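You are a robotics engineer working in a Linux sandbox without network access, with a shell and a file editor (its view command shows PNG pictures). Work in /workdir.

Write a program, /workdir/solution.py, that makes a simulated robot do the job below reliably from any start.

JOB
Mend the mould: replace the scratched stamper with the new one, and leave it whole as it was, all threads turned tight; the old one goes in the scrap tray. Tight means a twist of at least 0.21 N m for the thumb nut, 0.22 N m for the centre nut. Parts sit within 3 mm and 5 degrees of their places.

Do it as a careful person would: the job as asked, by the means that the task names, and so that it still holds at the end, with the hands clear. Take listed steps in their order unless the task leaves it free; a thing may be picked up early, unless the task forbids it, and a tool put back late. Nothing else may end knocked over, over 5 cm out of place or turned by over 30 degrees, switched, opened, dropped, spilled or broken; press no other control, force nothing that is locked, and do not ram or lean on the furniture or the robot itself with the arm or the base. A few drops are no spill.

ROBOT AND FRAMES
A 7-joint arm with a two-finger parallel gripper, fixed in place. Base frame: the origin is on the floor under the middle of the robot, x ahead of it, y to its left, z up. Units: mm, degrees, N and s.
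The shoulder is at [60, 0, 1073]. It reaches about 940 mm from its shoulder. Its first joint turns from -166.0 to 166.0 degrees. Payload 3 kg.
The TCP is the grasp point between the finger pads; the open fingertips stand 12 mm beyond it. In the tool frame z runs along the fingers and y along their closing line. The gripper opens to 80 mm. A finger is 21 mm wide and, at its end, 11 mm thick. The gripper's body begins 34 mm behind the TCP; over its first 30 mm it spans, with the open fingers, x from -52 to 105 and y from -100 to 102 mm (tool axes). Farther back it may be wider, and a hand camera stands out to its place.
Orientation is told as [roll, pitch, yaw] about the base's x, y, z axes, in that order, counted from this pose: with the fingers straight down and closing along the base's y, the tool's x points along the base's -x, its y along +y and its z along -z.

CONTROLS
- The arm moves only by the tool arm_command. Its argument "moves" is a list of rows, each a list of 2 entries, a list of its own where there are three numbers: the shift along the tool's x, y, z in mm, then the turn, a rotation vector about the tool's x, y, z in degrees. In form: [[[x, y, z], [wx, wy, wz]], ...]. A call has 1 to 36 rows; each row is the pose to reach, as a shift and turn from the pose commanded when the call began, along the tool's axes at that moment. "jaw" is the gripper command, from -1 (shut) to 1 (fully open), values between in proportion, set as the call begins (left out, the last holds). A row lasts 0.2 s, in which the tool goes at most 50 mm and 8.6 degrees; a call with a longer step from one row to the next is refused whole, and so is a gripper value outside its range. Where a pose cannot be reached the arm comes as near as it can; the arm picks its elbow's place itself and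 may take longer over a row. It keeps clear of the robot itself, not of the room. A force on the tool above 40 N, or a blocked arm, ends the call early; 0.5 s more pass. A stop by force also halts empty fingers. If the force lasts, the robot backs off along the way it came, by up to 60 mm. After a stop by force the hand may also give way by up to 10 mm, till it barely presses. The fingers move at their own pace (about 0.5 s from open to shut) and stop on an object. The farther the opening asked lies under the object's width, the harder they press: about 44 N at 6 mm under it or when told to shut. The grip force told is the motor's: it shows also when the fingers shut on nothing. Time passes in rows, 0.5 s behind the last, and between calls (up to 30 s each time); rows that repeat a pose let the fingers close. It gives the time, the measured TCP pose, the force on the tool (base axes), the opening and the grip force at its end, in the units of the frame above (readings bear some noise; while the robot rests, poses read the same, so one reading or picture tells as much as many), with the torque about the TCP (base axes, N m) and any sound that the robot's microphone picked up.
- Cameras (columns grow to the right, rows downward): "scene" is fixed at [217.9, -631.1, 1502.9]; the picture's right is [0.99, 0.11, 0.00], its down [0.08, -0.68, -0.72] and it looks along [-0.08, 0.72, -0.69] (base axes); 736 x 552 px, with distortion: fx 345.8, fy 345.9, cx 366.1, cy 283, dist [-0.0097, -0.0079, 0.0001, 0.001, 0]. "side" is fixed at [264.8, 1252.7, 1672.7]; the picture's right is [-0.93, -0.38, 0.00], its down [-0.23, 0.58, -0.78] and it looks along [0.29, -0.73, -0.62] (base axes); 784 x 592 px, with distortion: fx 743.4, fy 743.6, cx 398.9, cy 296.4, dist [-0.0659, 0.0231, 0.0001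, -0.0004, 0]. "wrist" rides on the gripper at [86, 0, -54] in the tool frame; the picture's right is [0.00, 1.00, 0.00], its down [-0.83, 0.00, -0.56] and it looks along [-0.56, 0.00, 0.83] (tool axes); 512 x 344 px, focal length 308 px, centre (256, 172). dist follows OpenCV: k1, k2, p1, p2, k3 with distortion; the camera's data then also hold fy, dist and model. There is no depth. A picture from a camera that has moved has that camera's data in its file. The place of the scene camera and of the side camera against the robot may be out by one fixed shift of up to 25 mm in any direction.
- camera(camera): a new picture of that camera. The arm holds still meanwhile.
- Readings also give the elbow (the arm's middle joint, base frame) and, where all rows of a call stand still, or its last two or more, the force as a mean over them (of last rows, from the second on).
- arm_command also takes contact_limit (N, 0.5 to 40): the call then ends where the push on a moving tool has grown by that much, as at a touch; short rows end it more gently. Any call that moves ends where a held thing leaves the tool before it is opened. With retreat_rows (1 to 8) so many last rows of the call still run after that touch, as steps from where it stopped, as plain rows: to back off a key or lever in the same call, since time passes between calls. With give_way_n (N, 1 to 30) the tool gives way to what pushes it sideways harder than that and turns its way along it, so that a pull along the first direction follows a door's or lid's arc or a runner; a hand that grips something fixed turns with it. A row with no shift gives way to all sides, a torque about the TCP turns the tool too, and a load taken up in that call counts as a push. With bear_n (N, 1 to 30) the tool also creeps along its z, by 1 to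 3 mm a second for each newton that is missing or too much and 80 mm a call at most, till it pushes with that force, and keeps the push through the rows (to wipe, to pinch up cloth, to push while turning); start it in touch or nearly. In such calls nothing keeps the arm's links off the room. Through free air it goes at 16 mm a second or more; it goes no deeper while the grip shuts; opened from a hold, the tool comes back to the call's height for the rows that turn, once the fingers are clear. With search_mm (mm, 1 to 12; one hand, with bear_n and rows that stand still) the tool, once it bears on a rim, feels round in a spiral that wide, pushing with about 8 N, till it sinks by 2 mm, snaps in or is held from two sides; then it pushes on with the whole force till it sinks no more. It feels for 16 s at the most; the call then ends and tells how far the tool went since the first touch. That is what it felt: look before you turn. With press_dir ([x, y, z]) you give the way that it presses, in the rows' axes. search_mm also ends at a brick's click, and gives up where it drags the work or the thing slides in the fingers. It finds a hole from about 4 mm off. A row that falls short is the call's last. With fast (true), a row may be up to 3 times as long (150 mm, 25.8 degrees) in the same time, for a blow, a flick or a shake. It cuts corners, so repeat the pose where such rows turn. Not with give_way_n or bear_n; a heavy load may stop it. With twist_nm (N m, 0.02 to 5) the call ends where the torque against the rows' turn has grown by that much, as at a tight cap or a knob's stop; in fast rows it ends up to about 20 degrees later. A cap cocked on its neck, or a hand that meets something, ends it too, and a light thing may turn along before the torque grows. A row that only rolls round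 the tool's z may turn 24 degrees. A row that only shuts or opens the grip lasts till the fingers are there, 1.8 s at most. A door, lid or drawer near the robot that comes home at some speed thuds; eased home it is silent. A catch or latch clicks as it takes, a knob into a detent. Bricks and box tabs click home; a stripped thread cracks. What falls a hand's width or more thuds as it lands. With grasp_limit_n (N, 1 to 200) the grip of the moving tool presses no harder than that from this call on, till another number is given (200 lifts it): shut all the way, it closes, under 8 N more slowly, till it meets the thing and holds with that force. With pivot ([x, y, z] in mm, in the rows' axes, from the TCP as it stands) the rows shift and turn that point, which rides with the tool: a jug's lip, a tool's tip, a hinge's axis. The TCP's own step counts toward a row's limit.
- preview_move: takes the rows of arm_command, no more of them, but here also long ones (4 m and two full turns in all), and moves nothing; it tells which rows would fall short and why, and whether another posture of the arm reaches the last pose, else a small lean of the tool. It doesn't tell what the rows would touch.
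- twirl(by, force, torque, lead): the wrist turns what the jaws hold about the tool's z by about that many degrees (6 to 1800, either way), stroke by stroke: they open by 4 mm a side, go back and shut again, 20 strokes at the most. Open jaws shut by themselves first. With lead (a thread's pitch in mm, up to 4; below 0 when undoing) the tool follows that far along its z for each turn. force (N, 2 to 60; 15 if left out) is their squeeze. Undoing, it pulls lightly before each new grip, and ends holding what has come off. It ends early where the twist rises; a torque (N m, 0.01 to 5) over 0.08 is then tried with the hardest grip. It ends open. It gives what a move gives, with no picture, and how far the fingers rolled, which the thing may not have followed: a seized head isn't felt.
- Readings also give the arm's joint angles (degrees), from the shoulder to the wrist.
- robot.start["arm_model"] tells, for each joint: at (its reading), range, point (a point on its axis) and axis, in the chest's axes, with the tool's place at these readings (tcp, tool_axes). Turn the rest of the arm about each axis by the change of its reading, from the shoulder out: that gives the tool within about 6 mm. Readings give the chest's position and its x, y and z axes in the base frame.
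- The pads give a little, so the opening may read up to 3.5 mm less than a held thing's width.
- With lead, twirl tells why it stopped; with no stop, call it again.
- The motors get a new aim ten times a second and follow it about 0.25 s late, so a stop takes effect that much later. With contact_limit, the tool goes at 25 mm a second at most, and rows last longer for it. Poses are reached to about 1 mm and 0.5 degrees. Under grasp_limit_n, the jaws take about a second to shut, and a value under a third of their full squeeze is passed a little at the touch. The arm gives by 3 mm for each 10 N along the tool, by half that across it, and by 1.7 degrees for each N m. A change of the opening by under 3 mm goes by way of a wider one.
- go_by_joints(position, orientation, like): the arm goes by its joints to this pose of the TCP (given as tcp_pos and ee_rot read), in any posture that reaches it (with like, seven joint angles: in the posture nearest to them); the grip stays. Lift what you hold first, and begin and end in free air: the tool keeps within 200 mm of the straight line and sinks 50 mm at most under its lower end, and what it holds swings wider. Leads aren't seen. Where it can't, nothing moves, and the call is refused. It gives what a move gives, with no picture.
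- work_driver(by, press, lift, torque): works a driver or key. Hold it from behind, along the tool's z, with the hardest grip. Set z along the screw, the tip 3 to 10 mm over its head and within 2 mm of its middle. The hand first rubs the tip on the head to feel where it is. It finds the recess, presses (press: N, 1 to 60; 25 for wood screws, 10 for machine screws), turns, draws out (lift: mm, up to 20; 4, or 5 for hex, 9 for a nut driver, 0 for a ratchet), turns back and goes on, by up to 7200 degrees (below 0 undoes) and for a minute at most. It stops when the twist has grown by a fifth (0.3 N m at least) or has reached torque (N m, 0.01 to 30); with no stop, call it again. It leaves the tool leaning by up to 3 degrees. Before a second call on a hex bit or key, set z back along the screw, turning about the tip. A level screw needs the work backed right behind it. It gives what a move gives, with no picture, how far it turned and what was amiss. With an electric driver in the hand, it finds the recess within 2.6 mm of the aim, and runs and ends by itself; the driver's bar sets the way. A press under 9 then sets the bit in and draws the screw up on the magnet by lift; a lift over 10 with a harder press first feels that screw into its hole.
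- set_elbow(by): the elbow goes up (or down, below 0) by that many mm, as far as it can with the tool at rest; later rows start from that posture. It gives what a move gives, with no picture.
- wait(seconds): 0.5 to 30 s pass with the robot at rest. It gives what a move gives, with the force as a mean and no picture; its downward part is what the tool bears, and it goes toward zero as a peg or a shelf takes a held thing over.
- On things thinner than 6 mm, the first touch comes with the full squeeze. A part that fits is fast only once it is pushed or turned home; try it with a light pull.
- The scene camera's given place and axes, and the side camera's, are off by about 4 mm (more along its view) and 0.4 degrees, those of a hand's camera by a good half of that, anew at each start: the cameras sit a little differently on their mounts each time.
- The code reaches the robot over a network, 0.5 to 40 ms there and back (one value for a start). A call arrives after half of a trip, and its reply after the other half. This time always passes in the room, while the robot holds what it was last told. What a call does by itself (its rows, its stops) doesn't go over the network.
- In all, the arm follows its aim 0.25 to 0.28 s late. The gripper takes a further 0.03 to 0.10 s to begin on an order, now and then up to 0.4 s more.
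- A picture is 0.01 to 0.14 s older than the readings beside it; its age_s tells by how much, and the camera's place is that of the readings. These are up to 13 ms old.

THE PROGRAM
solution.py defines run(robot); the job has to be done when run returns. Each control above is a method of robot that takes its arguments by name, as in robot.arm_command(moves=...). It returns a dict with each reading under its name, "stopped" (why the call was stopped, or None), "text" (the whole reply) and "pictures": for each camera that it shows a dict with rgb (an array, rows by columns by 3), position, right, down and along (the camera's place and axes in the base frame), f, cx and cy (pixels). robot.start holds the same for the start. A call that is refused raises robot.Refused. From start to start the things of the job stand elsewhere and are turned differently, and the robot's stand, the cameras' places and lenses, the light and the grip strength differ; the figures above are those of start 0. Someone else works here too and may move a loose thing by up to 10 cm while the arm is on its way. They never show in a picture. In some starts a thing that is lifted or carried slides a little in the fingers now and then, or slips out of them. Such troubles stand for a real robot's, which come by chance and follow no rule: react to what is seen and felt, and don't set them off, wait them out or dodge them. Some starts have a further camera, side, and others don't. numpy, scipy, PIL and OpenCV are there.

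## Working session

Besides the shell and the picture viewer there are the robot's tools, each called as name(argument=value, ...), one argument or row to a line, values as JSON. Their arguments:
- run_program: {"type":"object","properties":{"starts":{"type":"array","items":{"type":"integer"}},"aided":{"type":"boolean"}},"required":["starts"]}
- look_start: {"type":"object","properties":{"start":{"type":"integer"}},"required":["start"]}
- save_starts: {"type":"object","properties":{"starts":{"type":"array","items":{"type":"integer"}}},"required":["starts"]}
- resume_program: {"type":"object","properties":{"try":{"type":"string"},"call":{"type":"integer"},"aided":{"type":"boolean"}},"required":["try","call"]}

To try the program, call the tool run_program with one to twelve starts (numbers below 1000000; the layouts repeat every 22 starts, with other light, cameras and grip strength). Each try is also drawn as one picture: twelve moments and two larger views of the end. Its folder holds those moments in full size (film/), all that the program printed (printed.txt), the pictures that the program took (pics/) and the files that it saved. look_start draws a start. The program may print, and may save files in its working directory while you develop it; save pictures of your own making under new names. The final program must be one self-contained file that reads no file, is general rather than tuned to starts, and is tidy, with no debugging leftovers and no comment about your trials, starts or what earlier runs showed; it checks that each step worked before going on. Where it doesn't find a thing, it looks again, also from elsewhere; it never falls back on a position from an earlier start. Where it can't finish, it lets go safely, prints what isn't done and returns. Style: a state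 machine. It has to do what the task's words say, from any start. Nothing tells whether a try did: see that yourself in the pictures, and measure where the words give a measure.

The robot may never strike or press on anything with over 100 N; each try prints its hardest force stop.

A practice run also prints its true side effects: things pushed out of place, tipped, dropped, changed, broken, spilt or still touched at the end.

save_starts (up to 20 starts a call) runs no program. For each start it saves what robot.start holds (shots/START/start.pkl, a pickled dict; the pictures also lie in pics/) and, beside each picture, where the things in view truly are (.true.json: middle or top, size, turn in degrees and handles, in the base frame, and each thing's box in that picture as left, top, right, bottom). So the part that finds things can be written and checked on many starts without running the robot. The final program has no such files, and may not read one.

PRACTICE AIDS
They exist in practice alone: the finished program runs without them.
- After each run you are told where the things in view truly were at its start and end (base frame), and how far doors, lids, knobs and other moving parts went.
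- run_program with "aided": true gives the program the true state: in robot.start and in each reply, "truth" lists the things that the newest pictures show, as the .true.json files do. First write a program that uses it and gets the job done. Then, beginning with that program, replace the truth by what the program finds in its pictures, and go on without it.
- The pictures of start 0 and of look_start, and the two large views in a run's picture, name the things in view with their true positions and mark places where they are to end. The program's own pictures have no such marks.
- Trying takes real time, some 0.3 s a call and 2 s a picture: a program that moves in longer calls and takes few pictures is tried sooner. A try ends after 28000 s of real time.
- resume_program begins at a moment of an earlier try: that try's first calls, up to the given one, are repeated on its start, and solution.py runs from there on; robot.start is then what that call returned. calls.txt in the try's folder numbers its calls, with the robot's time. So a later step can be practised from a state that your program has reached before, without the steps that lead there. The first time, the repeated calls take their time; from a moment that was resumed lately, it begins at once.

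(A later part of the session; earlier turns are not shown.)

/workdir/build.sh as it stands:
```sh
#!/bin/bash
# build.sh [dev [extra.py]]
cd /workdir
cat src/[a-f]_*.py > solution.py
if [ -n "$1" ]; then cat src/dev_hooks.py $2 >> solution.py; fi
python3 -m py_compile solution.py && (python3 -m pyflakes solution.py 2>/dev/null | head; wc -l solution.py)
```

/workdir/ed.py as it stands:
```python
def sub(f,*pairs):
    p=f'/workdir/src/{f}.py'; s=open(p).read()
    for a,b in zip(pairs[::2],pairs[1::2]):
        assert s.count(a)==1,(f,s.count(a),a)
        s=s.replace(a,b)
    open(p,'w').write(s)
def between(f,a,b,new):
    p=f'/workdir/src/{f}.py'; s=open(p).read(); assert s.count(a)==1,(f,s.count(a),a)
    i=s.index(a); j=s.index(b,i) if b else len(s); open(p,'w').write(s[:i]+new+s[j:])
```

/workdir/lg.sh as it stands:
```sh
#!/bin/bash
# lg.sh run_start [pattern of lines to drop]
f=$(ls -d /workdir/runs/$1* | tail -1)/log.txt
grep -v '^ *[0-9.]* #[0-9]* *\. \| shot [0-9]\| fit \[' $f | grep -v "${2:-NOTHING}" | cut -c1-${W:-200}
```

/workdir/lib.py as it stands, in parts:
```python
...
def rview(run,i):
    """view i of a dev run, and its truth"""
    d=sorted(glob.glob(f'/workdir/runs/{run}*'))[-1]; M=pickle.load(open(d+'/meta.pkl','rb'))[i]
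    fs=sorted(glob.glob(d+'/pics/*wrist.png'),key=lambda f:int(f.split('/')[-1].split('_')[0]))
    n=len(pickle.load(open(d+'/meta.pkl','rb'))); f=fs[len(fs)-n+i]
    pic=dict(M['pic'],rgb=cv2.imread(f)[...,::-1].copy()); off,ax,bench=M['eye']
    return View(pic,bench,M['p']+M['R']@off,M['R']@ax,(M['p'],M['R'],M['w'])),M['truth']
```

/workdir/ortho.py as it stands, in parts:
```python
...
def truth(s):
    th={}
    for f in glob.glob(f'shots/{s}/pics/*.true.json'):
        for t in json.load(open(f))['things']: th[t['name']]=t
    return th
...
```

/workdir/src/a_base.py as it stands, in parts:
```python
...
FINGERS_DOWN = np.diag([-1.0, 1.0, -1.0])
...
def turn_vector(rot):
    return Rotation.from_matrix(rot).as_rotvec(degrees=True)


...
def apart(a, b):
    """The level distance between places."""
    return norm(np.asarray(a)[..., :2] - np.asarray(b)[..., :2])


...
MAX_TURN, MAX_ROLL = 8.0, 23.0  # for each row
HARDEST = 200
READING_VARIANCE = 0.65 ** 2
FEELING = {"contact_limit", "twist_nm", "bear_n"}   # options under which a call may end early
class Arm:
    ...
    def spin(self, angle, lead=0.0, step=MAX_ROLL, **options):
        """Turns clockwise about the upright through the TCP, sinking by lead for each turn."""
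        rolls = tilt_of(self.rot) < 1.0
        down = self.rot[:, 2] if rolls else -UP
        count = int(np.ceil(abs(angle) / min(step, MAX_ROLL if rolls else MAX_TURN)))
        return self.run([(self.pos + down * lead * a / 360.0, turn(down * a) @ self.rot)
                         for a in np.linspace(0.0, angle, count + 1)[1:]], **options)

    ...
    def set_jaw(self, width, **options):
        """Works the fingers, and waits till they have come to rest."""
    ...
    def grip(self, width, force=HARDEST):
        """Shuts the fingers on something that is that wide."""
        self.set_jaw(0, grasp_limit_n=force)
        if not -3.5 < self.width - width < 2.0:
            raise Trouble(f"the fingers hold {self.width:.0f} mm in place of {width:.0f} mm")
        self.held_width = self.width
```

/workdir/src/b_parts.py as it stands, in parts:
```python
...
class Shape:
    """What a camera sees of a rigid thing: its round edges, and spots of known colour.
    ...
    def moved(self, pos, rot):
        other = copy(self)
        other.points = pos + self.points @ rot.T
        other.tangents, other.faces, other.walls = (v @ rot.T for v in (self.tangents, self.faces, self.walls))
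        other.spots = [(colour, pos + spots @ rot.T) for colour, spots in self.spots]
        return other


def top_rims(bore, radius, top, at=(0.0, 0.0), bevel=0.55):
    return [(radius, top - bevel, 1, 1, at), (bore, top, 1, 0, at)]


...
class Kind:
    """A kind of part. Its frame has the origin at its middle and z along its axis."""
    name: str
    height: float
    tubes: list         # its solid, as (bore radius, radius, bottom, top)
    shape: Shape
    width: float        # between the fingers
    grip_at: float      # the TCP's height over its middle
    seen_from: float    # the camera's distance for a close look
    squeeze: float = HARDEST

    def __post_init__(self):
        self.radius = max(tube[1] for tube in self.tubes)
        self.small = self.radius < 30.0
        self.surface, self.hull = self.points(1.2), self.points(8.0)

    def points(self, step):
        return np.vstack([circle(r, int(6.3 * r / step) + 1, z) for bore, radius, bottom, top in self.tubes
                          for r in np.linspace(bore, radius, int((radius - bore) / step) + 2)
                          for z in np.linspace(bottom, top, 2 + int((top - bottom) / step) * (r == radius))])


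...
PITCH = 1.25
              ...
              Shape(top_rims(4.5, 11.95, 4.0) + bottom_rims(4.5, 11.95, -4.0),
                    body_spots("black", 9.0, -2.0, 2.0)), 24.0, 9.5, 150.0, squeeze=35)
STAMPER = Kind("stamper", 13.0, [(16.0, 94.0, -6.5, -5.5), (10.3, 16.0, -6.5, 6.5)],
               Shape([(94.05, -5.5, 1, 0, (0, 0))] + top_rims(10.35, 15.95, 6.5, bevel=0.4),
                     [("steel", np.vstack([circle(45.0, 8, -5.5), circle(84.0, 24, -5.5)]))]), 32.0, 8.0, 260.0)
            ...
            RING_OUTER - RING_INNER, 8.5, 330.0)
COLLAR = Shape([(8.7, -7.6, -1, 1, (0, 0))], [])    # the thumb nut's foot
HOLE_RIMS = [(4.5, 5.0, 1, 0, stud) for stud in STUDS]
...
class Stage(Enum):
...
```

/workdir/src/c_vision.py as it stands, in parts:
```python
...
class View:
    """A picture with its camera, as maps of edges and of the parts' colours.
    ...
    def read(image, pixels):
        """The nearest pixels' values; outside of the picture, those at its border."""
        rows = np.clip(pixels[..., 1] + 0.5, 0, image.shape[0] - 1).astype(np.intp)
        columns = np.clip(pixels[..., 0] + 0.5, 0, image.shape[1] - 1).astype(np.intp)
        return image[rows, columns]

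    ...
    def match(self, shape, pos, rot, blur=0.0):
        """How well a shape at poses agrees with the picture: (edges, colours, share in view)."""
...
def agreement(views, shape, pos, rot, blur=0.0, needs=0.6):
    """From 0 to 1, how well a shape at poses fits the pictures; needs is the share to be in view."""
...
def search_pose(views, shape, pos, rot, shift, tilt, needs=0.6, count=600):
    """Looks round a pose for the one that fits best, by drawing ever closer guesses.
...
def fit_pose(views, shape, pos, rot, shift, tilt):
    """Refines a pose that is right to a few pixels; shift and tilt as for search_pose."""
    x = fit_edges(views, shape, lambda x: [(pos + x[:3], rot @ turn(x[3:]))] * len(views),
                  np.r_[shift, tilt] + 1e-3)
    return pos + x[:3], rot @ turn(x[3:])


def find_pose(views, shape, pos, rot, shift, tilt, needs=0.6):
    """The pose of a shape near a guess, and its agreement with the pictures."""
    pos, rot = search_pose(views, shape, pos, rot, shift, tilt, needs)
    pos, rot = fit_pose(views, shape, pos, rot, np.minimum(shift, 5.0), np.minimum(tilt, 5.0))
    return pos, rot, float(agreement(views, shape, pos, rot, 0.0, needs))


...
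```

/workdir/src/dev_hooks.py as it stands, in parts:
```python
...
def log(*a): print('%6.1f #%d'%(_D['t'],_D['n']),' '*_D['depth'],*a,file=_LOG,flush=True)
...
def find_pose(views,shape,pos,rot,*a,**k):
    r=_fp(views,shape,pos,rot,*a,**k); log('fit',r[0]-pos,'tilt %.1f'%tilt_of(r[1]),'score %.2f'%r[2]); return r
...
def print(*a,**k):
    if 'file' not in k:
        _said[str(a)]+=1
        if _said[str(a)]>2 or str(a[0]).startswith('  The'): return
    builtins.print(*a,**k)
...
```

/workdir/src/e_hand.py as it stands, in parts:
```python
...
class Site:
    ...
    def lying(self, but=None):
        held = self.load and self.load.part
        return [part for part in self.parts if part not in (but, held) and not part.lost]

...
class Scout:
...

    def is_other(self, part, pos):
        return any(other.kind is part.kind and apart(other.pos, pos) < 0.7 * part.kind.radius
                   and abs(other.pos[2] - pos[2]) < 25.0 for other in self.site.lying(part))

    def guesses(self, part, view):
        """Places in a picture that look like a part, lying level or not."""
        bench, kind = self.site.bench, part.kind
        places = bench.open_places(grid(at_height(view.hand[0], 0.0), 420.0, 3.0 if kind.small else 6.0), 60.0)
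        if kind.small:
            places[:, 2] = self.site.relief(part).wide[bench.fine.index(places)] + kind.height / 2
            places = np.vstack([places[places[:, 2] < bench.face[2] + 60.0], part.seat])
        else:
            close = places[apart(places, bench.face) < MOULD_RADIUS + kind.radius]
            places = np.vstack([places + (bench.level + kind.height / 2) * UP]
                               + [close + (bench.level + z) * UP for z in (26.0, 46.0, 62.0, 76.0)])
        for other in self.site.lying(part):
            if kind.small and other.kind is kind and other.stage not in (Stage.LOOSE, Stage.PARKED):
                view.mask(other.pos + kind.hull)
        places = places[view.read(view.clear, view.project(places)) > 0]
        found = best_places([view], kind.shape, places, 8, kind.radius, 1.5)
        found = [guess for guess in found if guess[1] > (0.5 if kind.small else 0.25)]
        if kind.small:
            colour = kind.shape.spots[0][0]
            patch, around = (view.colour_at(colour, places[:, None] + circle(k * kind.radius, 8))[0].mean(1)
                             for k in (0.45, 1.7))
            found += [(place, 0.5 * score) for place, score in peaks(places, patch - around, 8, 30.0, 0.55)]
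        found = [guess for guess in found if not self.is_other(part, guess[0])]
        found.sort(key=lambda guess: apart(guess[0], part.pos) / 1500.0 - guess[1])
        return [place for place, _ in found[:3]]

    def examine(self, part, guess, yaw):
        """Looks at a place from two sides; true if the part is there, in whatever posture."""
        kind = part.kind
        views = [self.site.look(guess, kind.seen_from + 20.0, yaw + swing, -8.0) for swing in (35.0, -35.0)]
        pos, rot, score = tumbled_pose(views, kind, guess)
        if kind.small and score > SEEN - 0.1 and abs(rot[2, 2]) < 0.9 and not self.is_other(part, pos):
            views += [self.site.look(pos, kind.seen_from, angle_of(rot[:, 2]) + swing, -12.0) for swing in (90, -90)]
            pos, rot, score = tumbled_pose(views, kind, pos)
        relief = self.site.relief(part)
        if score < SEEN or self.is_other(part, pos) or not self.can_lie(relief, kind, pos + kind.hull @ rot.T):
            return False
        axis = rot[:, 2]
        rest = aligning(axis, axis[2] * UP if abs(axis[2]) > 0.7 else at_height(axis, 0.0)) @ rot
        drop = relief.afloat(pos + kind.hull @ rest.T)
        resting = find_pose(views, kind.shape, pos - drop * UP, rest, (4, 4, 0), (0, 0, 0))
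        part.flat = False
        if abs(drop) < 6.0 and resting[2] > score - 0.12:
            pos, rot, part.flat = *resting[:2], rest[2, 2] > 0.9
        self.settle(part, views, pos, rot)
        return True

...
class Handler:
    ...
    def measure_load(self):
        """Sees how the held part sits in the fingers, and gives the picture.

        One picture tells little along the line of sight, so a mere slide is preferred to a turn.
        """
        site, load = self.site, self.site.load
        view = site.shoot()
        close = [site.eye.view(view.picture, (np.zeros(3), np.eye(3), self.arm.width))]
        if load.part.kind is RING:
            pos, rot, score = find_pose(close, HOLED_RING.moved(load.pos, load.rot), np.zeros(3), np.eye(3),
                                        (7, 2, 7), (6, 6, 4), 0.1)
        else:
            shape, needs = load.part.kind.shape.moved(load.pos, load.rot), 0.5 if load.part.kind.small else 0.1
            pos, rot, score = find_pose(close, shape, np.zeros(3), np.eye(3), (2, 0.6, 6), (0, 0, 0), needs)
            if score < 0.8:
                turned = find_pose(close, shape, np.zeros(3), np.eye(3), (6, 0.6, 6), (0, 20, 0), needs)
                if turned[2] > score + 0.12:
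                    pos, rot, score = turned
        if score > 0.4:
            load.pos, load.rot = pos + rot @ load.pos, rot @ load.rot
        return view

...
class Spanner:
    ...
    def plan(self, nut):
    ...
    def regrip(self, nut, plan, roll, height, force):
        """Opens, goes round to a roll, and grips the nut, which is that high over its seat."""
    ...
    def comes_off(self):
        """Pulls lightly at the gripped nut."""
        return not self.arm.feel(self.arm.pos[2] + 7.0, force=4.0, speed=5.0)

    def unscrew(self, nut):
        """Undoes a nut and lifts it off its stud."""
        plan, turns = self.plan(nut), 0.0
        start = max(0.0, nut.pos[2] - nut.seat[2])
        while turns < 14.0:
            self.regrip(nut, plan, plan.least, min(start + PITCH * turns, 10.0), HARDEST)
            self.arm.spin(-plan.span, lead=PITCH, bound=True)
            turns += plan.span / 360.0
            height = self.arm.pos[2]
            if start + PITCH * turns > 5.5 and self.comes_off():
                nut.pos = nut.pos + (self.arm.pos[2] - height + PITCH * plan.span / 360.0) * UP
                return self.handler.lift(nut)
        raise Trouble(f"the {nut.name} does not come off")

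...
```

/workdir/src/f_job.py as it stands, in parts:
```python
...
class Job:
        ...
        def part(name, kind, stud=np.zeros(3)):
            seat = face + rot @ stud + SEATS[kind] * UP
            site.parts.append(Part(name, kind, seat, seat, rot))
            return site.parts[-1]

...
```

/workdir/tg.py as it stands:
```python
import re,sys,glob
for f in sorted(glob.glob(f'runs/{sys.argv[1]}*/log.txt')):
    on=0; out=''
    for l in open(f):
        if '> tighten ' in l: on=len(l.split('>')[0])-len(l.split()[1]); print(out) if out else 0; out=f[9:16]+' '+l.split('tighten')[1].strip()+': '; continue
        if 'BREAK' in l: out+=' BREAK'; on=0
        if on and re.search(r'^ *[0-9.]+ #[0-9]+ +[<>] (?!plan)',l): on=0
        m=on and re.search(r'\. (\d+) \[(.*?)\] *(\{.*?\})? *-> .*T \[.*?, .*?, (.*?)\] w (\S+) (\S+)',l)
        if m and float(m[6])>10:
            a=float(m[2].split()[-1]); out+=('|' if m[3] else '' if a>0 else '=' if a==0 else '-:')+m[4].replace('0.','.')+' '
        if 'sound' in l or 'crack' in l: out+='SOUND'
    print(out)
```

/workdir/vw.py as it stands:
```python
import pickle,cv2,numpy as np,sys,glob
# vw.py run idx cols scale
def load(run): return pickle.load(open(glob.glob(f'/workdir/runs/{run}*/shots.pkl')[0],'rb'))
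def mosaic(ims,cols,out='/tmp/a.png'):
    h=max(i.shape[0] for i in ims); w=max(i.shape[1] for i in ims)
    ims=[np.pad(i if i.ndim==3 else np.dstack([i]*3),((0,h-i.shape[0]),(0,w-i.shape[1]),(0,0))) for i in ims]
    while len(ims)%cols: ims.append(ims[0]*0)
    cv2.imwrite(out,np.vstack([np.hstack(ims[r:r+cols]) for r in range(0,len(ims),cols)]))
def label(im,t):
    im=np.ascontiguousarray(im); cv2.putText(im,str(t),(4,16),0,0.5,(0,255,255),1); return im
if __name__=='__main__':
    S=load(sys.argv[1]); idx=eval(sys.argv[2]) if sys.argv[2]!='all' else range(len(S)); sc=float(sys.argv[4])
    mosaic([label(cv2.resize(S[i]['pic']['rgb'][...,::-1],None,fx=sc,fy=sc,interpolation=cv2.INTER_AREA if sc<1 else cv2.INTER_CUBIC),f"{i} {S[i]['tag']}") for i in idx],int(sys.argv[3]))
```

View /tmp/a.png

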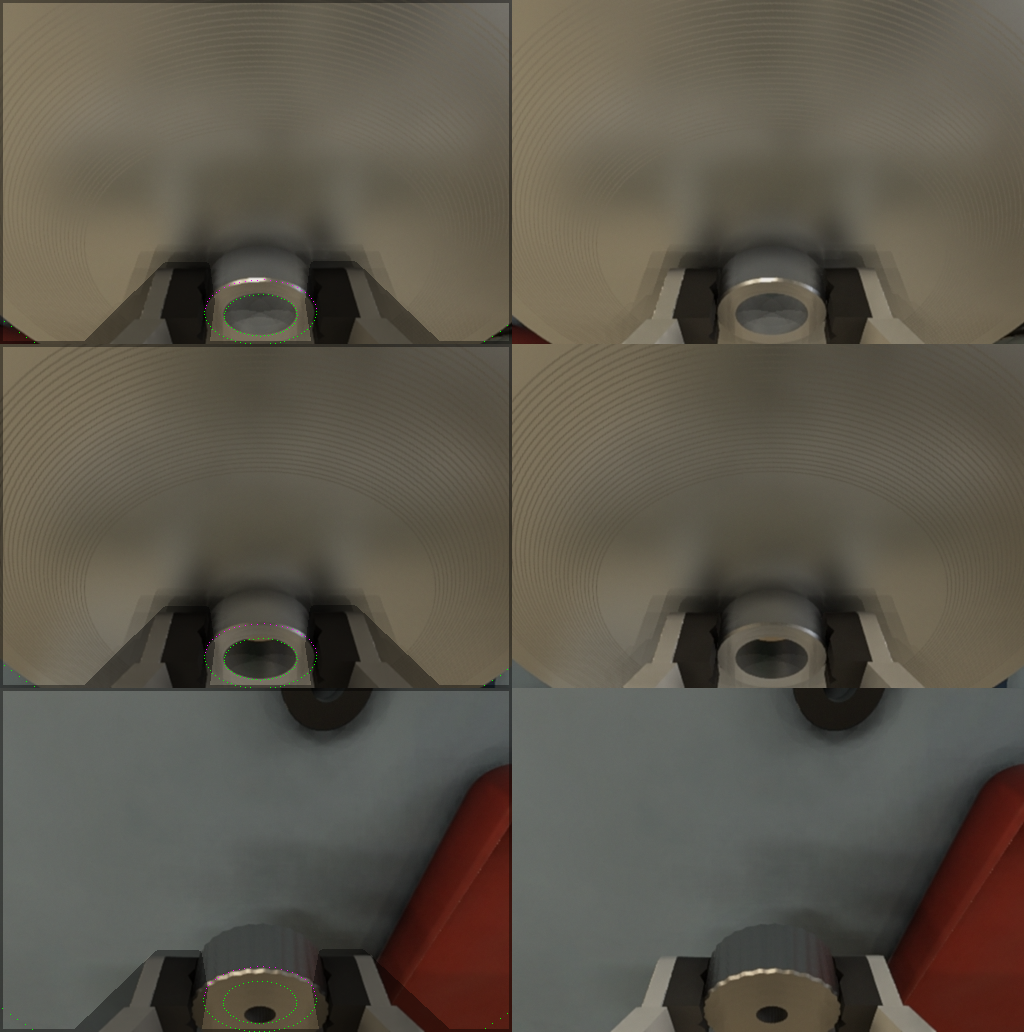

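```bash
cd /workdir; cat > t13.py <<'E'
from lib import *
import re
HUB=Shape(top_rims(10.35, 15.95, 6.5, bevel=0.4),STAMPER.shape.spots)
for d in sorted(glob.glob('runs/026_*'))+sorted(glob.glob('runs/020_*')):
    L=open(d+'/log.txt').read().split('\n'); last=None; n=0
    for l in L:
        m=re.search(r'shot (\d+)',l)
        if m: last=int(m.group(1))
        m=re.search(r'stamper in hand \[(.*?)\]',l)
        if m and n<4:
            n+=1
            v,T=rview(d[5:],last); p,R,w=v.hand
            off=R.T@(v.pos-p); c=[View(v.picture,pickle.load(open(d+'/meta.pkl','rb'))[last]['eye'][2],off,R.T@v.axes,(np.zeros(3),np.eye(3),w))]
            lp=np.array([0,0,8.]); out=f'{d[5:]} {last} {m.group(1):18}'
            for shape,needs in ((STAMPER.shape,.1),(HUB,.5)):
                sh=shape.moved(lp,FINGERS_DOWN)
                pos,rot,sc=find_pose(c,sh,np.zeros(3),np.eye(3),(4,.6,6),(0,0,0),needs)
                e,col,seen=c[0].match(sh,pos,rot)
                p2,r2,s2=find_pose(c,sh,np.zeros(3),np.eye(3),(6,.6,6),(0,20,0),needs)
                out+=f' | {pos+lp} {sc:.2f} e{e:.2f} c{col:.2f} s{seen:.2f} T{turn_vector(r2)[1]:.0f} {s2:.2f}'
            print(out)
E
python3 t13.py
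```

```text
026_start11 35 -0.2  0.1  6.2     | [-0.2   0.09  6.15] 0.91 e0.89 c1.00 s0.38 T-0 0.91 | [-0.21  0.07  6.16] 0.90 e0.86 c1.00 s0.83 T-0 0.90
026_start11 36 -0.3  0.1  6.2     | [-0.3   0.09  6.2 ] 0.88 e0.84 c1.00 s0.38 T-0 0.88 | [-0.39  0.07  6.26] 0.89 e0.85 c1.00 s0.83 T-0 0.88
026_start11 40 2.5 0.  8.1        | [2.47 0.06 8.13] 0.86 e0.81 c1.00 s0.38 T-0 0.86 | [2.62 0.08 8.02] 0.85 e0.81 c1.00 s0.83 T-0 0.86
026_start11 41 2.3 0.1 8.2        | [2.36 0.06 8.23] 0.90 e0.86 c1.00 s0.38 T-0 0.90 | [2.51 0.08 8.12] 0.88 e0.84 c1.00 s0.83 T-0 0.89
026_start15 50 -0.4 -0.2  7.4     | [-0.43 -0.24  7.49] 0.89 e0.85 c1.00 s0.31 T-0 0.90 | [-0.58 -0.24  7.57] 0.87 e0.83 c1.00 s0.73 T0 0.87
026_start15 51 -0.6 -0.2  7.5     | [-0.67 -0.22  7.58] 0.88 e0.84 c1.00 s0.31 T-10 0.69 | [-0.75 -0.23  7.64] 0.87 e0.83 c1.00 s0.73 T0 0.86
026_start15 55  1.1 -0.3  3.8     | [-1.88 -0.22  4.25] 0.45 e0.27 c1.00 s0.17 T-11 0.68 | [-1.12 -0.23  7.93] 0.84 e0.79 c1.00 s0.73 T-6 0.73
026_start15 56  1.5 -0.3  3.6     | [-1.8  -0.21  8.37] 0.82 e0.76 c1.00 s0.31 T-17 0.69 | [-1.61 -0.22  8.25] 0.83 e0.77 c1.00 s0.73 T0 0.83
026_start18 35 0.1 0.  8.9        | [0.13 0.01 8.91] 0.84 e0.79 c1.00 s0.42 T-0 0.84 | [ 0.12 -0.02  8.91] 0.81 e0.75 c1.00 s0.83 T-1 0.82
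026_start18 36 0.2 0.  8.9        | [0.13 0.02 8.88] 0.93 e0.90 c1.00 s0.41 T0 0.93 | [-0.2  -0.03  9.09] 0.92 e0.89 c1.00 s0.83 T-0 0.92
026_start18 40 -0.9 -0.1  8.2     | [-0.88 -0.06  8.24] 0.84 e0.79 c1.00 s0.41 T0 0.85 | [-0.87 -0.01  8.22] 0.81 e0.74 c1.00 s0.83 T-0 0.81
026_start18 44 -0.  -0.   8.2     | [-0.02 -0.04  8.16] 0.85 e0.80 c1.00 s0.41 T-0 0.85 | [ 0.14 -0.01  8.06] 0.81 e0.75 c1.00 s0.83 T-0 0.81
026_start2 36  0.7 -0.2  7.1     | [-2.79  0.31  8.2 ] 0.24 e0.09 c0.70 s0.41 T-18 0.32 | [-3.01 -0.25  1.16] 0.26 e0.21 c0.60 s0.48 T2 0.29
026_start2 37  0.5 -0.2  7.1     | [5.81 0.08 6.24] 0.39 e0.19 c0.98 s0.39 T0 0.38 | [4.91 0.81 6.72] 0.36 e0.16 c0.98 s0.90 T11 0.39
026_start2 41 -3.  -0.2  7.2     | [-2.96  0.35  7.36] 0.19 e-0.02 c0.81 s0.14 T-14 0.30 | [-1.69  0.51  7.31] 0.13 e0.02 c0.85 s0.28 T-20 0.13
026_start2 42 -3.1 -0.2  7.3     | [-0.44 -0.73  5.49] 0.24 e0.11 c0.69 s0.10 T4 0.34 | [-1.18 -0.07 13.08] 0.24 e0.43 c0.67 s0.28 T12 0.24
026_start21 43  0.9 -0.2  8.6     | [-3.46 -0.14  9.84] 0.56 e0.41 c1.00 s0.36 T8 0.87 | [-1.3  -0.11  8.3 ] 0.52 e0.41 c0.91 s0.83 T8 0.86
026_start21 44  0.9 -0.2  8.6     | [-0.56 -0.13  7.79] 0.55 e0.40 c1.00 s0.36 T8 0.86 | [-1.82 -0.04  8.67] 0.57 e0.43 c1.00 s0.83 T8 0.85
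026_start21 48 -0.5 -0.3  8.1     | [-0.59 -0.25  8.17] 0.87 e0.82 c1.00 s0.36 T-0 0.87 | [-0.75 -0.23  8.27] 0.87 e0.83 c1.00 s0.83 T-0 0.87
026_start21 49 -0.5 -0.3  8.1     | [-0.91 -0.26  8.38] 0.87 e0.83 c1.00 s0.36 T-0 0.86 | [-0.91 -0.24  8.38] 0.88 e0.84 c1.00 s0.83 T-0 0.88
026_start4 41 -0.3 -0.   8.7     | [-0.35 -0.04  8.79] 0.86 e0.82 c1.00 s0.40 T-1 0.86 | [ 0.18 -0.08  8.46] 0.89 e0.86 c1.00 s0.83 T-1 0.90
026_start4 42 -0.2 -0.   8.7     | [-0.17 -0.05  8.66] 0.89 e0.85 c1.00 s0.40 T-0 0.88 | [-0.08 -0.08  8.6 ] 0.89 e0.86 c1.00 s0.83 T-0 0.89
026_start4 46 -1.6 -0.1  8.2     | [-1.56 -0.04  8.21] 0.86 e0.82 c1.00 s0.41 T-0 0.88 | [-1.18 -0.05  8.01] 0.85 e0.81 c1.00 s0.83 T-0 0.85
026_start4 47 -1.7 -0.1  8.3     | [-1.74 -0.06  8.32] 0.89 e0.85 c1.00 s0.41 T-0 0.90 | [-1.34 -0.05  8.11] 0.90 e0.87 c1.00 s0.83 T-0 0.90
026_start6 37  0.1 -0.1  8.8     | [ 0.04 -0.07  8.79] 0.90 e0.86 c1.00 s0.38 T-1 0.89 | [ 0.29 -0.04  8.63] 0.89 e0.86 c1.00 s0.83 T-0 0.90
026_start6 38 -0.1 -0.1  8.8     | [-0.16 -0.07  8.88] 0.86 e0.82 c1.00 s0.38 T-0 0.87 | [-0.06 -0.05  8.81] 0.89 e0.85 c1.00 s0.83 T-0 0.90
026_start6 42 -0.7 -0.1  8.5     | [-0.81 -0.07  8.6 ] 0.85 e0.79 c1.00 s0.38 T-0 0.82 | [-0.88 -0.04  8.64] 0.86 e0.81 c1.00 s0.83 T-0 0.86
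026_start6 43 -1.  -0.1  8.8     | [-1.03 -0.07  8.77] 0.85 e0.80 c1.00 s0.40 T-0 0.85 | [-1.09 -0.05  8.8 ] 0.88 e0.84 c1.00 s0.83 T-0 0.87
026_start9 34  0.  -0.   7.5     | [-0.   -0.07  7.48] 0.86 e0.84 c0.96 s0.40 T-0 0.84 | [ 0.24 -0.08  7.33] 0.86 e0.85 c0.95 s0.83 T-1 0.86
026_start9 35 -0.  -0.   7.5     | [-0.07 -0.06  7.52] 0.91 e0.87 c1.00 s0.40 T-0 0.91 | [ 0.2  -0.08  7.34] 0.91 e0.88 c1.00 s0.83 T-0 0.91
026_start9 39  0.3 -0.1  8.9     | [ 0.29 -0.07  8.84] 0.83 e0.78 c0.99 s0.42 T-0 0.84 | [ 0.74 -0.06  8.56] 0.80 e0.75 c0.97 s0.83 T-0 0.79
026_start9 40  0.4 -0.1  8.8     | [ 0.37 -0.07  8.83] 0.84 e0.80 c0.98 s0.42 T-0 0.87 | [ 0.76 -0.08  8.57] 0.86 e0.84 c0.97 s0.83 T-0 0.87
020_start0 56 0.  0.1 7.5        | [-0.04  0.07  7.58] 0.91 e0.88 c1.00 s0.38 T-0 0.90 | [0.2  0.07 7.42] 0.91 e0.88 c1.00 s0.83 T-0 0.91
020_start0 57 0.1 0.1 7.5        | [-0.01  0.06  7.56] 0.93 e0.91 c1.00 s0.38 T-0 0.93 | [0.18 0.07 7.43] 0.92 e0.90 c1.00 s0.83 T-0 0.92
020_start0 61 -0.9  0.1  7.1     | [-0.9   0.1   7.13] 0.89 e0.85 c1.00 s0.38 T-0 0.90 | [-0.64  0.08  6.96] 0.89 e0.85 c1.00 s0.83 T-0 0.88
020_start0 62 -0.9  0.1  7.1     | [-0.95  0.1   7.16] 0.90 e0.86 c1.00 s0.38 T-0 0.89 | [-0.73  0.08  7.03] 0.89 e0.85 c1.00 s0.83 T-0 0.89
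020_start13 91  0.6 -0.1  7.1     | [ 0.56 -0.07  7.13] 0.90 e0.87 c1.00 s0.34 T-14 0.58 | [ 0.72 -0.07  7.02] 0.90 e0.86 c1.00 s0.83 T-0 0.91
020_start13 92  0.5 -0.1  7.1     | [ 0.53 -0.06  7.13] 0.89 e0.86 c1.00 s0.34 T-12 0.51 | [ 0.65 -0.06  7.06] 0.91 e0.88 c1.00 s0.83 T-0 0.91
020_start13 96  1.7 -0.1  8.3     | [ 1.69 -0.06  8.3 ] 0.88 e0.83 c1.00 s0.36 T-0 0.87 | [ 1.56 -0.05  8.38] 0.86 e0.81 c1.00 s0.83 T-0 0.86
020_start13 97  1.6 -0.1  8.4     | [ 1.66 -0.06  8.34] 0.88 e0.84 c1.00 s0.36 T-0 0.88 | [ 1.55 -0.05  8.4 ] 0.90 e0.86 c1.00 s0.83 T-0 0.90
020_start4 60 -0.6  0.   6.9     | [-0.6   0.01  6.87] 0.90 e0.87 c1.00 s0.38 T-0 0.90 | [-0.46 -0.03  6.79] 0.89 e0.85 c1.00 s0.83 T-0 0.89
020_start4 61 -0.7  0.   6.9     | [-0.71  0.01  6.93] 0.90 e0.86 c1.00 s0.38 T-0 0.91 | [-0.63 -0.03  6.88] 0.90 e0.87 c1.00 s0.83 T-0 0.90
020_start4 65 -2.2  0.   8.6     | [-2.19  0.03  8.62] 0.85 e0.79 c1.00 s0.42 T-0 0.85 | [-1.8  -0.02  8.37] 0.83 e0.78 c1.00 s0.83 T-0 0.84
020_start4 66 -2.2  0.   8.7     | [-2.22  0.03  8.66] 0.86 e0.81 c1.00 s0.42 T-0 0.87 | [-1.88 -0.01  8.45] 0.89 e0.85 c1.00 s0.83 T-0 0.88
```

```bash
cd /workdir; python3 - <<'E'
from ed import *
sub('a_base','''HARDEST = 200
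''','''FIRM, HARDEST = 30, 200         # grips, N; with the first, one finger alone cannot trip the force stop
''','''        self.set_jaw(0, grasp_limit_n=force)
''','''        for limit in sorted({min(force, FIRM), force}):
            self.set_jaw(0, grasp_limit_n=limit)
''')
sub('b_parts','''    squeeze: float = HARDEST

    def __post_init__(self):
        self.radius = max(tube[1] for tube in self.tubes)
        self.small = self.radius < 30.0
''','''
    def __post_init__(self):
        self.radius = max(tube[1] for tube in self.tubes)
        self.small = self.radius < 30.0
        self.squeeze = FIRM if self.small else HARDEST
''',''' 24.0, 9.5, 150.0, squeeze=35)''',''' 24.0, 9.5, 150.0)''',
'''COLLAR = Shape(''','''HUB = Shape(top_rims(10.35, 15.95, 6.5, bevel=0.4), STAMPER.shape.spots)    # what is seen of a held stamper
COLLAR = Shape(''')
sub('c_vision','''    pos, rot = search_pose(views, shape, pos, rot, shift, tilt, needs)
    pos, rot = fit_pose(views, shape, pos, rot, np.minimum(shift, 5.0), np.minimum(tilt, 5.0))
    return pos, rot, float(agreement(views, shape, pos, rot, 0.0, needs))
''','''    starts = (pos, rot), search_pose(views, shape, pos, rot, shift, tilt, needs)
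    fits = [fit_pose(views, shape, *start, np.minimum(shift, 5.0), np.minimum(tilt, 5.0)) for start in starts]
    return max(((*fit, float(agreement(views, shape, *fit, 0.0, needs))) for fit in fits), key=lambda fit: fit[2])
''')
sub('e_hand','''            shape, needs = load.part.kind.shape.moved(load.pos, load.rot), 0.5 if load.part.kind.small else 0.1
            pos, rot, score = find_pose(close, shape, np.zeros(3), np.eye(3), (2, 0.6, 6), (0, 0, 0), needs)
            if score < 0.8:
                turned = find_pose(close, shape, np.zeros(3), np.eye(3), (6, 0.6, 6), (0, 20, 0), needs)
''','''            shape = (HUB if load.part.kind is STAMPER else load.part.kind.shape).moved(load.pos, load.rot)
            pos, rot, score = find_pose(close, shape, np.zeros(3), np.eye(3), (2, 0.6, 6), (0, 0, 0), 0.5)
            if score < 0.8:
                turned = find_pose(close, shape, np.zeros(3), np.eye(3), (6, 0.6, 6), (0, 20, 0), 0.5)
''','''    def is_other(self, part, pos):
        return any(other.kind is part.kind and apart(other.pos, pos) < 0.7 * part.kind.radius
                   and abs(other.pos[2] - pos[2]) < 25.0 for other in self.site.lying(part))
''','''    def twins_at(self, part, pos):
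        """The other parts of the same kind that lie under or over a place."""
        return [other for other in self.site.lying(part)
                if other.kind is part.kind and apart(other.pos, pos) < 0.7 * part.kind.radius]

    def is_other(self, part, pos):
        """Whether what is seen at a place is a twin of the part, and not the part lying on it."""
        return any(pos[2] - twin.pos[2] < (0.6 * part.kind.height if twin.stage is Stage.PARKED else 25.0)
                   for twin in self.twins_at(part, pos))
''','''        found.sort(key=lambda guess: apart(guess[0], part.pos) / 1500.0 - guess[1])
''','''        found.sort(key=lambda guess: apart(guess[0], part.pos) / 1500.0 - guess[1]
                   + 0.3 * len(self.twins_at(part, guess[0])))
''','''        if abs(drop) < 6.0 and resting[2] > score - 0.12:
''','''        on_stud = kind.small and apart(pos, part.seat) < 4.0
        if abs(drop) < 6.0 and resting[2] > score - 0.12 and not on_stud:
''','''            self.regrip(nut, plan, plan.least, min(start + PITCH * turns, 10.0), HARDEST)
            self.arm.spin(-plan.span, lead=PITCH, bound=True)
            turns += plan.span / 360.0
            height = self.arm.pos[2]
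            if start + PITCH * turns > 5.5 and self.comes_off():
''','''            self.regrip(nut, plan, plan.least, min(start + PITCH * turns, 10.0),
                        HARDEST if start + PITCH * turns < 2.5 else FIRM)
            self.arm.spin(-plan.span, lead=PITCH, bound=True)
            turns += plan.span / 360.0
            height = self.arm.pos[2]
            if start + PITCH * turns > 5.5 and self.comes_off():
''')
E
./build.sh dev; python3 tg.py 026 | head -40; for s in 6 9 21 4 2 18 11; do grep -c 'examine' runs/026_start$s/log.txt; grep '!!\|REFUSED\|is_seated False\|slide_down False\|is_bare False\|lower False' runs/026_start$s/log.txt | cut -c1-130; done
```

```text
2160 solution.py
start11 centre nut: |.2 .11 -.01 .52 .63 
start11 thumb nut 1: |.06 .18 .33 .34 .5 .42 
start11 thumb nut 2: |-.06 .08 .14 .19 .27 .31 .37 .48 
start11 thumb nut 3: |-.02 -.02 .16 .26 .16 .32 .31 .4 .47 
start15 centre nut: |.32 .55 .64 
start15 thumb nut 1: |-.13 .19 .16 .06 .3 .42 .38 
start15 thumb nut 2: |.07 .17 .28 .28 .14 .43 .49 
start15 thumb nut 3: |.05 .11 .09 .15 .25 .58 .49 
start18 centre nut: |-.21 .23 .12 .16 .14 .52 .58 
start18 thumb nut 1: |-.05 .21 .28 .24 .24 .17 .17 .04 .17 .5 .54 
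start18 thumb nut 2: |.05 .16 .14 .03 .29 .31 .39 .29 .48 
start18 thumb nut 3: |.02 .14 .22 .28 .18 .44 .52 
start2/ centre nut: |.14 .24 .13 -.05 .51 .65 
start2/ thumb nut 1: |.08 .22 .25 .33 .28 .41 .36 
start2/ thumb nut 2: |-.03 .08 .08 .08 .11 .02 .18 .26 .31 .44 .45 
start2/ thumb nut 3: |.01 .07 .16 .18 .21 .16 .36 .31 .44 
start21 centre nut: |-.07 .07 .21 .32 .45 .51 
start21 thumb nut 1: |.06 .23 .09 .05 .26 .28 .44 .49 
start21 thumb nut 2: |-.01 .12 .19 .23 .29 .24 .44 .48 
start21 thumb nut 3: |.02 .24 .11 .13 .41 .35 .3 .39 
start4/ centre nut: |-.03 .02 .19 .21 .21 .42 .54 
start4/ thumb nut 1: |.1 .18 .04 .39 .41 
start4/ thumb nut 2: |.03 .07 .19 .15 .13 .26 .19 .22 .5 .44 
start4/ thumb nut 3: |-.03 .1 .07 .06 .17 .17 .15 .31 .46 .39 
start6/ centre nut: |.13 .05 .39 .55 
start9/ centre nut: |.05 .03 .01 .26 .26 .52 .65 
start9/ thumb nut 1: |-.1 .15 -.02 .32 .45 .46 
start9/ thumb nut 2: |.04 .11 .19 .22 .31 .36 .4 
start9/ thumb nut 3: |-.05 .16 .18 .24 .15 -.04 .17 .35 .38 .39 
32
 302.4 #157    !! park_load Dropped the part has slipped out of the fingers
 971.5 #540     !! hover Dropped the part has slipped out of the fingers
1093.2 #615     !! hover Dropped the part has slipped out of the fingers
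1312.7 #713    !! locate GiveUp the thumb nut 1 was not found
0
6
 441.6 #239     !! park_load Dropped the part has slipped out of the fingers
 641.5 #360       !! draw_up Dropped the part has slipped out of the fingers
1083.1 #612     !! hover Dropped the part has slipped out of the fingers
4
 368.9 #203    !! park_load Dropped the part has slipped out of the fingers
 423.8 #235     < is_bare False 
0
4
 740.7 #410     !! hover Dropped the part has slipped out of the fingers
 791.0 #440       !! draw_up Dropped the part has slipped out of the fingers
0
 287.8 #157    !! unscrew Trouble the arm was stopped: stopped in row 1: the force on the tool passed its limit at 40 N (the readi
```

```bash
cd /workdir; grep -il 'crack' runs/026_*/log.txt; grep -ho 'sound[^/]*\|heard[^/]*' runs/026_*/log.txt | sort | uniq -c | head; cat > rs.sh <<'E'
#!/bin/bash
# rs.sh run : troubles of all starts of a run
for d in /workdir/runs/$1_*; do echo "== $(basename $d) $(tail -1 $d/log.txt | cut -c1-40)"; grep '!!\|REFUSED\|is_seated False\|slide_down False\|is_bare False\|lower False\|> drag_out\|rough_grasp (\|examine False\|> feel_for' $d/log.txt | cut -c1-${W:-110} | sed 's/  */ /g' | head -${N:-14}; done
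E
chmod +x rs.sh
```

```text
(no output)
```

run_program(
  starts=[28,23,25,27,29,30,32,34,36,38,39,41],
  aided=true,
)

```text
start 28: the program ran to its end; ended at 1817 s after 921 calls; force stops 0; side effects: none; picture: runs/027_start28/film.png
truly, at the start (base frame, mm): stamper middle [496.0, 336.0, 746.0], turned 138.0 degrees; clamp ring middle [568.0, 550.0, 786.0], turned -90.0 degrees; thick washer middle [672.0, 550.0, 795.0], turned -90.0 degrees; thick washer middle [516.0, 640.0, 795.0], turned -90.0 degrees; thick washer middle [516.0, 460.0, 795.0], turned -90.0 degrees; thumb nut middle [672.0, 550.0, 807.0], turned -90.0 degrees; thumb nut middle [516.0, 640.0, 807.0], turned -90.0 degrees; thumb nut middle [516.0, 460.0, 807.0], turned -90.0 degrees; centre nut middle [568.0, 550.0, 801.0], turned -90.0 degrees; scratched stamper middle [568.0, 550.0, 786.0], turned -90.0 degrees; scrap tray top [770.0, 285.0, 744.0], turned -90.0 degrees
truly, at the end (base frame, mm): stamper middle [568.0, 550.0, 786.0], turned 138.0 degrees; clamp ring middle [568.0, 550.0, 786.0], turned -90.0 degrees; thick washer middle [672.0, 549.0, 795.0], turned -105.0 degrees; thick washer middle [516.0, 640.0, 795.0], turned -120.0 degrees; thick washer middle [516.0, 459.0, 795.0], turned -45.0 degrees; thumb nut middle [672.0, 550.0, 807.0], turned 138.0 degrees; thumb nut middle [516.0, 640.0, 807.0], turned -99.0 degrees; thumb nut middle [516.0, 460.0, 807.0], turned -131.0 degrees; centre nut middle [568.0, 550.0, 801.0], turned -69.0 degrees; scratched stamper middle [770.0, 285.0, 750.0], turned -104.0 degrees; scrap tray top [770.0, 285.0, 744.0], turned -90.0 degrees; leaflet middle [832.0, 757.0, 873.0], turned -83.0 degrees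; scrap tray middle [770.0, 285.0, 751.0], turned -90.0 degrees
The mould is mended.

start 23: the program ran to its end; ended at 1515 s after 786 calls; force stops 0; side effects: none; picture: runs/027_start23/film.png
truly, at the start (base frame, mm): stamper middle [380.0, 220.0, 746.0], turned 24.0 degrees; clamp ring middle [468.0, 450.0, 786.0], turned -90.0 degrees; thick washer middle [572.0, 450.0, 795.0], turned -90.0 degrees; thick washer middle [416.0, 540.0, 795.0], turned -90.0 degrees; thick washer middle [416.0, 360.0, 795.0], turned -90.0 degrees; thumb nut middle [572.0, 450.0, 807.0], turned -90.0 degrees; thumb nut middle [416.0, 540.0, 807.0], turned -90.0 degrees; thumb nut middle [416.0, 360.0, 807.0], turned -90.0 degrees; centre nut middle [468.0, 450.0, 801.0], turned -90.0 degrees; scratched stamper middle [468.0, 450.0, 786.0], turned -90.0 degrees; scrap tray top [670.0, 185.0, 744.0], turned -90.0 degrees; scrap tray middle [670.0, 185.0, 751.0], turned -90.0 degrees
truly, at the end (base frame, mm): stamper middle [468.0, 450.0, 786.0], turned 39.0 degrees; clamp ring middle [468.0, 450.0, 786.0], turned -90.0 degrees; thick washer middle [572.0, 449.0, 795.0], turned -78.0 degrees; thick washer middle [416.0, 539.0, 795.0], turned -90.0 degrees; thick washer middle [416.0, 359.0, 795.0], turned -46.0 degrees; thumb nut middle [572.0, 450.0, 807.0], turned -43.0 degrees; thumb nut middle [416.0, 540.0, 807.0], turned 124.0 degrees; thumb nut middle [416.0, 360.0, 807.0], turned -119.0 degrees; centre nut middle [468.0, 450.0, 801.0], turned -70.0 degrees; scratched stamper middle [670.0, 185.0, 750.0], turned -104.0 degrees; scrap tray top [670.0, 185.0, 744.0], turned -90.0 degrees; scrap tray middle [670.0, 185.0, 751.0], turned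 -90.0 degrees; leaflet middle [785.0, 640.0, 873.0], turned -86.0 degrees
The mould is mended.

start 25: the simulator could not run this start; take another

start 27: the program ran to its end; ended at 1499 s after 782 calls; force stops 0; side effects: none; picture: runs/027_start27/film.png
truly, at the start (base frame, mm): stamper middle [451.0, 158.0, 746.0], turned -152.0 degrees; clamp ring middle [518.0, 400.0, 786.0], turned -90.0 degrees; thick washer middle [622.0, 400.0, 795.0], turned -90.0 degrees; thick washer middle [466.0, 490.0, 795.0], turned -90.0 degrees; thick washer middle [466.0, 310.0, 795.0], turned -90.0 degrees; thumb nut middle [622.0, 400.0, 807.0], turned -90.0 degrees; thumb nut middle [466.0, 490.0, 807.0], turned -90.0 degrees; thumb nut middle [466.0, 310.0, 807.0], turned -90.0 degrees; centre nut middle [518.0, 400.0, 801.0], turned -90.0 degrees; scratched stamper middle [518.0, 400.0, 786.0], turned -90.0 degrees; scrap tray top [720.0, 135.0, 744.0], turned -90.0 degrees; scrap tray middle [720.0, 135.0, 751.0], turned -90.0 degrees
truly, at the end (base frame, mm): stamper middle [518.0, 400.0, 786.0], turned -137.0 degrees; clamp ring middle [518.0, 400.0, 786.0], turned -90.0 degrees; thick washer middle [622.0, 400.0, 795.0], turned -90.0 degrees; thick washer middle [466.0, 490.0, 795.0], turned -73.0 degrees; thick washer middle [466.0, 310.0, 795.0], turned -45.0 degrees; thumb nut middle [622.0, 400.0, 807.0], turned 93.0 degrees; thumb nut middle [466.0, 490.0, 807.0], turned -93.0 degrees; thumb nut middle [466.0, 310.0, 807.0], turned -47.0 degrees; centre nut middle [518.0, 400.0, 801.0], turned -22.0 degrees; scratched stamper middle [718.0, 138.0, 750.0], turned -120.0 degrees; scrap tray top [720.0, 135.0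, 744.0], turned -90.0 degrees; scrap tray middle [720.0, 135.0, 751.0], turned -90.0 degrees; leaflet middle [786.0, 667.0, 873.0], turned -103.0 degrees
UNSCREW_THUMB_NUTS: the fingers met something on their way down
The mould is mended.

start 29: the program ran to its end; ended at 59 s after 30 calls; force stops 0; side effects: none; picture: runs/027_start29/film.png
truly, at the start (base frame, mm): stamper middle [221.0, -425.0, 746.0], turned -166.0 degrees; clamp ring middle [500.0, -468.0, 786.0], turned 180.0 degrees; thick washer middle [500.0, -572.0, 795.0], turned 180.0 degrees; thick washer middle [590.0, -416.0, 795.0], turned 180.0 degrees; thick washer middle [410.0, -416.0, 795.0], turned -180.0 degrees; thumb nut middle [500.0, -572.0, 807.0], turned -180.0 degrees; thumb nut middle [590.0, -416.0, 807.0], turned -180.0 degrees; thumb nut middle [410.0, -416.0, 807.0], turned 180.0 degrees; centre nut middle [500.0, -468.0, 801.0], turned 180.0 degrees; scratched stamper middle [500.0, -468.0, 786.0], turned 180.0 degrees; scrap tray top [235.0, -670.0, 744.0], turned -180.0 degrees
truly, at the end (base frame, mm): stamper middle [221.0, -425.0, 746.0], turned -166.0 degrees; clamp ring middle [500.0, -468.0, 786.0], turned 180.0 degrees; thick washer middle [500.0, -572.0, 795.0], turned 180.0 degrees; thick washer middle [590.0, -416.0, 795.0], turned 180.0 degrees; thick washer middle [410.0, -416.0, 795.0], turned -180.0 degrees; thumb nut middle [500.0, -572.0, 807.0], turned -180.0 degrees; thumb nut middle [590.0, -416.0, 807.0], turned -180.0 degrees; thumb nut middle [410.0, -416.0, 807.0], turned 180.0 degrees; centre nut middle [500.0, -468.0, 801.0], turned 180.0 degrees; scratched stamper middle [500.0, -468.0, 786.0], turned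 180.0 degrees; scrap tray top [235.0, -670.0, 744.0], turned -180.0 degrees; scrap tray middle [235.0, -670.0, 751.0], turned -180.0 degrees
Not done from SURVEY on: the bench has no room for the clamp ring.

start 30: the program ran to its end; ended at 1562 s after 802 calls; force stops 0; side effects: none; picture: runs/027_start30/film.png
truly, at the start (base frame, mm): stamper middle [366.0, 309.0, 746.0], turned 122.0 degrees; clamp ring middle [468.0, 550.0, 786.0], turned -90.0 degrees; thick washer middle [572.0, 550.0, 795.0], turned -90.0 degrees; thick washer middle [416.0, 640.0, 795.0], turned -90.0 degrees; thick washer middle [416.0, 460.0, 795.0], turned -90.0 degrees; thumb nut middle [572.0, 550.0, 807.0], turned -90.0 degrees; thumb nut middle [416.0, 640.0, 807.0], turned -90.0 degrees; thumb nut middle [416.0, 460.0, 807.0], turned -90.0 degrees; centre nut middle [468.0, 550.0, 801.0], turned -90.0 degrees; scratched stamper middle [468.0, 550.0, 786.0], turned -90.0 degrees; scrap tray top [670.0, 285.0, 744.0], turned -90.0 degrees
truly, at the end (base frame, mm): stamper middle [469.0, 550.0, 786.0], turned 122.0 degrees; clamp ring middle [468.0, 549.0, 786.0], turned -90.0 degrees; thick washer middle [573.0, 550.0, 795.0], turned -90.0 degrees; thick washer middle [417.0, 640.0, 795.0], turned -90.0 degrees; thick washer middle [417.0, 460.0, 795.0], turned -135.0 degrees; thumb nut middle [572.0, 550.0, 807.0], turned -62.0 degrees; thumb nut middle [416.0, 640.0, 807.0], turned 39.0 degrees; thumb nut middle [416.0, 460.0, 807.0], turned -146.0 degrees; centre nut middle [468.0, 550.0, 801.0], turned -70.0 degrees; scratched stamper middle [669.0, 283.0, 750.0], turned -120.0 degrees; scrap tray top [670.0, 285.0, 744.0], turned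 -90.0 degrees; leaflet middle [768.0, 678.0, 873.0], turned -72.0 degrees; scrap tray middle [670.0, 285.0, 751.0], turned -90.0 degrees
The mould is mended.

start 32: the simulator could not run this start; take another

start 34: the program ran to its end; ended at 1539 s after 775 calls; force stops 0; side effects: none; picture: runs/027_start34/film.png
truly, at the start (base frame, mm): stamper middle [570.0, 32.0, 746.0], turned -89.0 degrees; clamp ring middle [618.0, 350.0, 786.0], turned -90.0 degrees; thick washer middle [722.0, 350.0, 795.0], turned -90.0 degrees; thick washer middle [566.0, 440.0, 795.0], turned -90.0 degrees; thick washer middle [566.0, 260.0, 795.0], turned -90.0 degrees; thumb nut middle [722.0, 350.0, 807.0], turned -90.0 degrees; thumb nut middle [566.0, 440.0, 807.0], turned -90.0 degrees; thumb nut middle [566.0, 260.0, 807.0], turned -90.0 degrees; centre nut middle [618.0, 350.0, 801.0], turned -90.0 degrees; scratched stamper middle [618.0, 350.0, 786.0], turned -90.0 degrees; scrap tray top [820.0, 85.0, 744.0], turned -90.0 degrees
truly, at the end (base frame, mm): stamper middle [618.0, 350.0, 786.0], turned -58.0 degrees; clamp ring middle [619.0, 350.0, 786.0], turned -90.0 degrees; thick washer middle [722.0, 349.0, 795.0], turned -99.0 degrees; thick washer middle [566.0, 439.0, 795.0], turned -135.0 degrees; thick washer middle [566.0, 259.0, 795.0], turned -79.0 degrees; thumb nut middle [722.0, 350.0, 807.0], turned 37.0 degrees; thumb nut middle [566.0, 440.0, 807.0], turned -59.0 degrees; thumb nut middle [566.0, 260.0, 807.0], turned -47.0 degrees; centre nut middle [618.0, 350.0, 801.0], turned -35.0 degrees; scratched stamper middle [818.0, 85.0, 750.0], turned -105.0 degrees; scrap tray top [820.0, 85.0, 744.0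], turned -90.0 degrees; leaflet middle [924.0, 481.0, 873.0], turned -85.0 degrees; scrap tray middle [820.0, 85.0, 751.0], turned -90.0 degrees
UNSCREW_THUMB_NUTS: the part has slipped out of the fingers
LIFT_WASHERS: the part has slipped out of the fingers
The mould is mended.

start 36: the simulator could not run this start; take another

start 38: the simulator could not run this start; take another

start 39: the simulator could not run this start; take another

start 41: the simulator could not run this start; take another
```

```bash
cd /workdir; ls runs | grep 027; W=170 ./lg.sh 027_start29; ls runs/027_start29 runs/027_start25 2>&1 | head -30; python3 - <<'E'
from ortho import truth
for s in range(22):
    try:
        t=truth(s); print(s,t['centre nut']['centre'],t['centre nut']['yaw'],t['stamper']['centre'][:2])
    except Exception as e: print(s,e)
E
```

```text
027_start23
027_start25
027_start27
027_start28
027_start29
027_start30
027_start32
027_start34
027_start36
027_start38
027_start39
027_start41
   0.0 #0  > survey
   0.0 #0   > find_mould
  27.1 #16   < find_mould ([ 500.1 -468.2  779.7] yaw30/0 _) eye [ 83.   -0.1 -53.4] bench (96.05522155761719, -0.039073944091796875) yaw 30.07 ERR [ 0.1 -0.2 -0.3] true 
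  27.1 #16   > survey _
  46.6 #24   < survey [ 220.1 -424.2  746.2] 
  46.6 #24   > locate new stamper
  52.0 #26   < locate None [ 220.2 -424.3  746.2] tilt 0.0 yaw 30.1 flat True ERR [-0.8  0.7 -0.3] true tilt 0 yaw -166.0
  52.0 #26   > find_tray
  55.3 #28   < find_tray None (array([ 236.1, -669.2,  739.7]), 90.0, array([224., 234.]))
  55.3 #28   > choose_spot clamp ring
  55.3 #28    !! choose_spot GiveUp the bench has no room for the clamp ring
  55.3 #28  > free_hand
  59.1 #30  cpu 55.78798179
runs/027_start25:
log.txt
meta.pkl
pics
printed.txt
solution.py

runs/027_start29:
calls.txt
film
film.png
log.txt
map30.png
meta.pkl
pics
printed.txt
solution.py
0 [618.0, 400.0, 801.0] -90.0 [544.0, 71.0]
1 [468.0, 450.0, 801.0] -90.0 [380.0, 220.0]
2 [568.0, 450.0, 801.0] -90.0 [470.0, 220.0]
3 [618.0, 400.0, 801.0] -90.0 [523.0, 194.0]
4 [518.0, 400.0, 801.0] -90.0 [432.0, 129.0]
5 [518.0, 400.0, 801.0] -90.0 [451.0, 158.0]
6 [568.0, 550.0, 801.0] -90.0 [496.0, 336.0]
7 [500.0, -468.0, 801.0] -180.0 [221.0, -425.0]
8 [468.0, 550.0, 801.0] -90.0 [366.0, 309.0]
9 [468.0, 550.0, 801.0] -90.0 [380.0, 264.0]
10 [568.0, 500.0, 801.0] -90.0 [483.0, 286.0]
11 [568.0, 450.0, 801.0] -90.0 [500.0, 227.0]
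12 [618.0, 350.0, 801.0] -90.0 [570.0, 32.0]
13 [618.0, 400.0, 801.0] -90.0 [569.0, 157.0]
14 [468.0, 500.0, 801.0] -90.0 [418.0, 250.0]
15 [618.0, 350.0, 801.0] -90.0 [543.0, 84.0]
16 [568.0, 450.0, 801.0] -90.0 [488.0, 214.0]
17 [518.0, 350.0, 801.0] -90.0 [449.0, 103.0]
18 [618.0, 400.0, 801.0] -90.0 [554.0, 161.0]
19 [568.0, 400.0, 801.0] -90.0 [496.0, 182.0]
20 [468.0, 500.0, 801.0] -90.0 [431.0, 239.0]
21 [668.0, 350.0, 801.0] -90.0 [616.0, 39.0]
```

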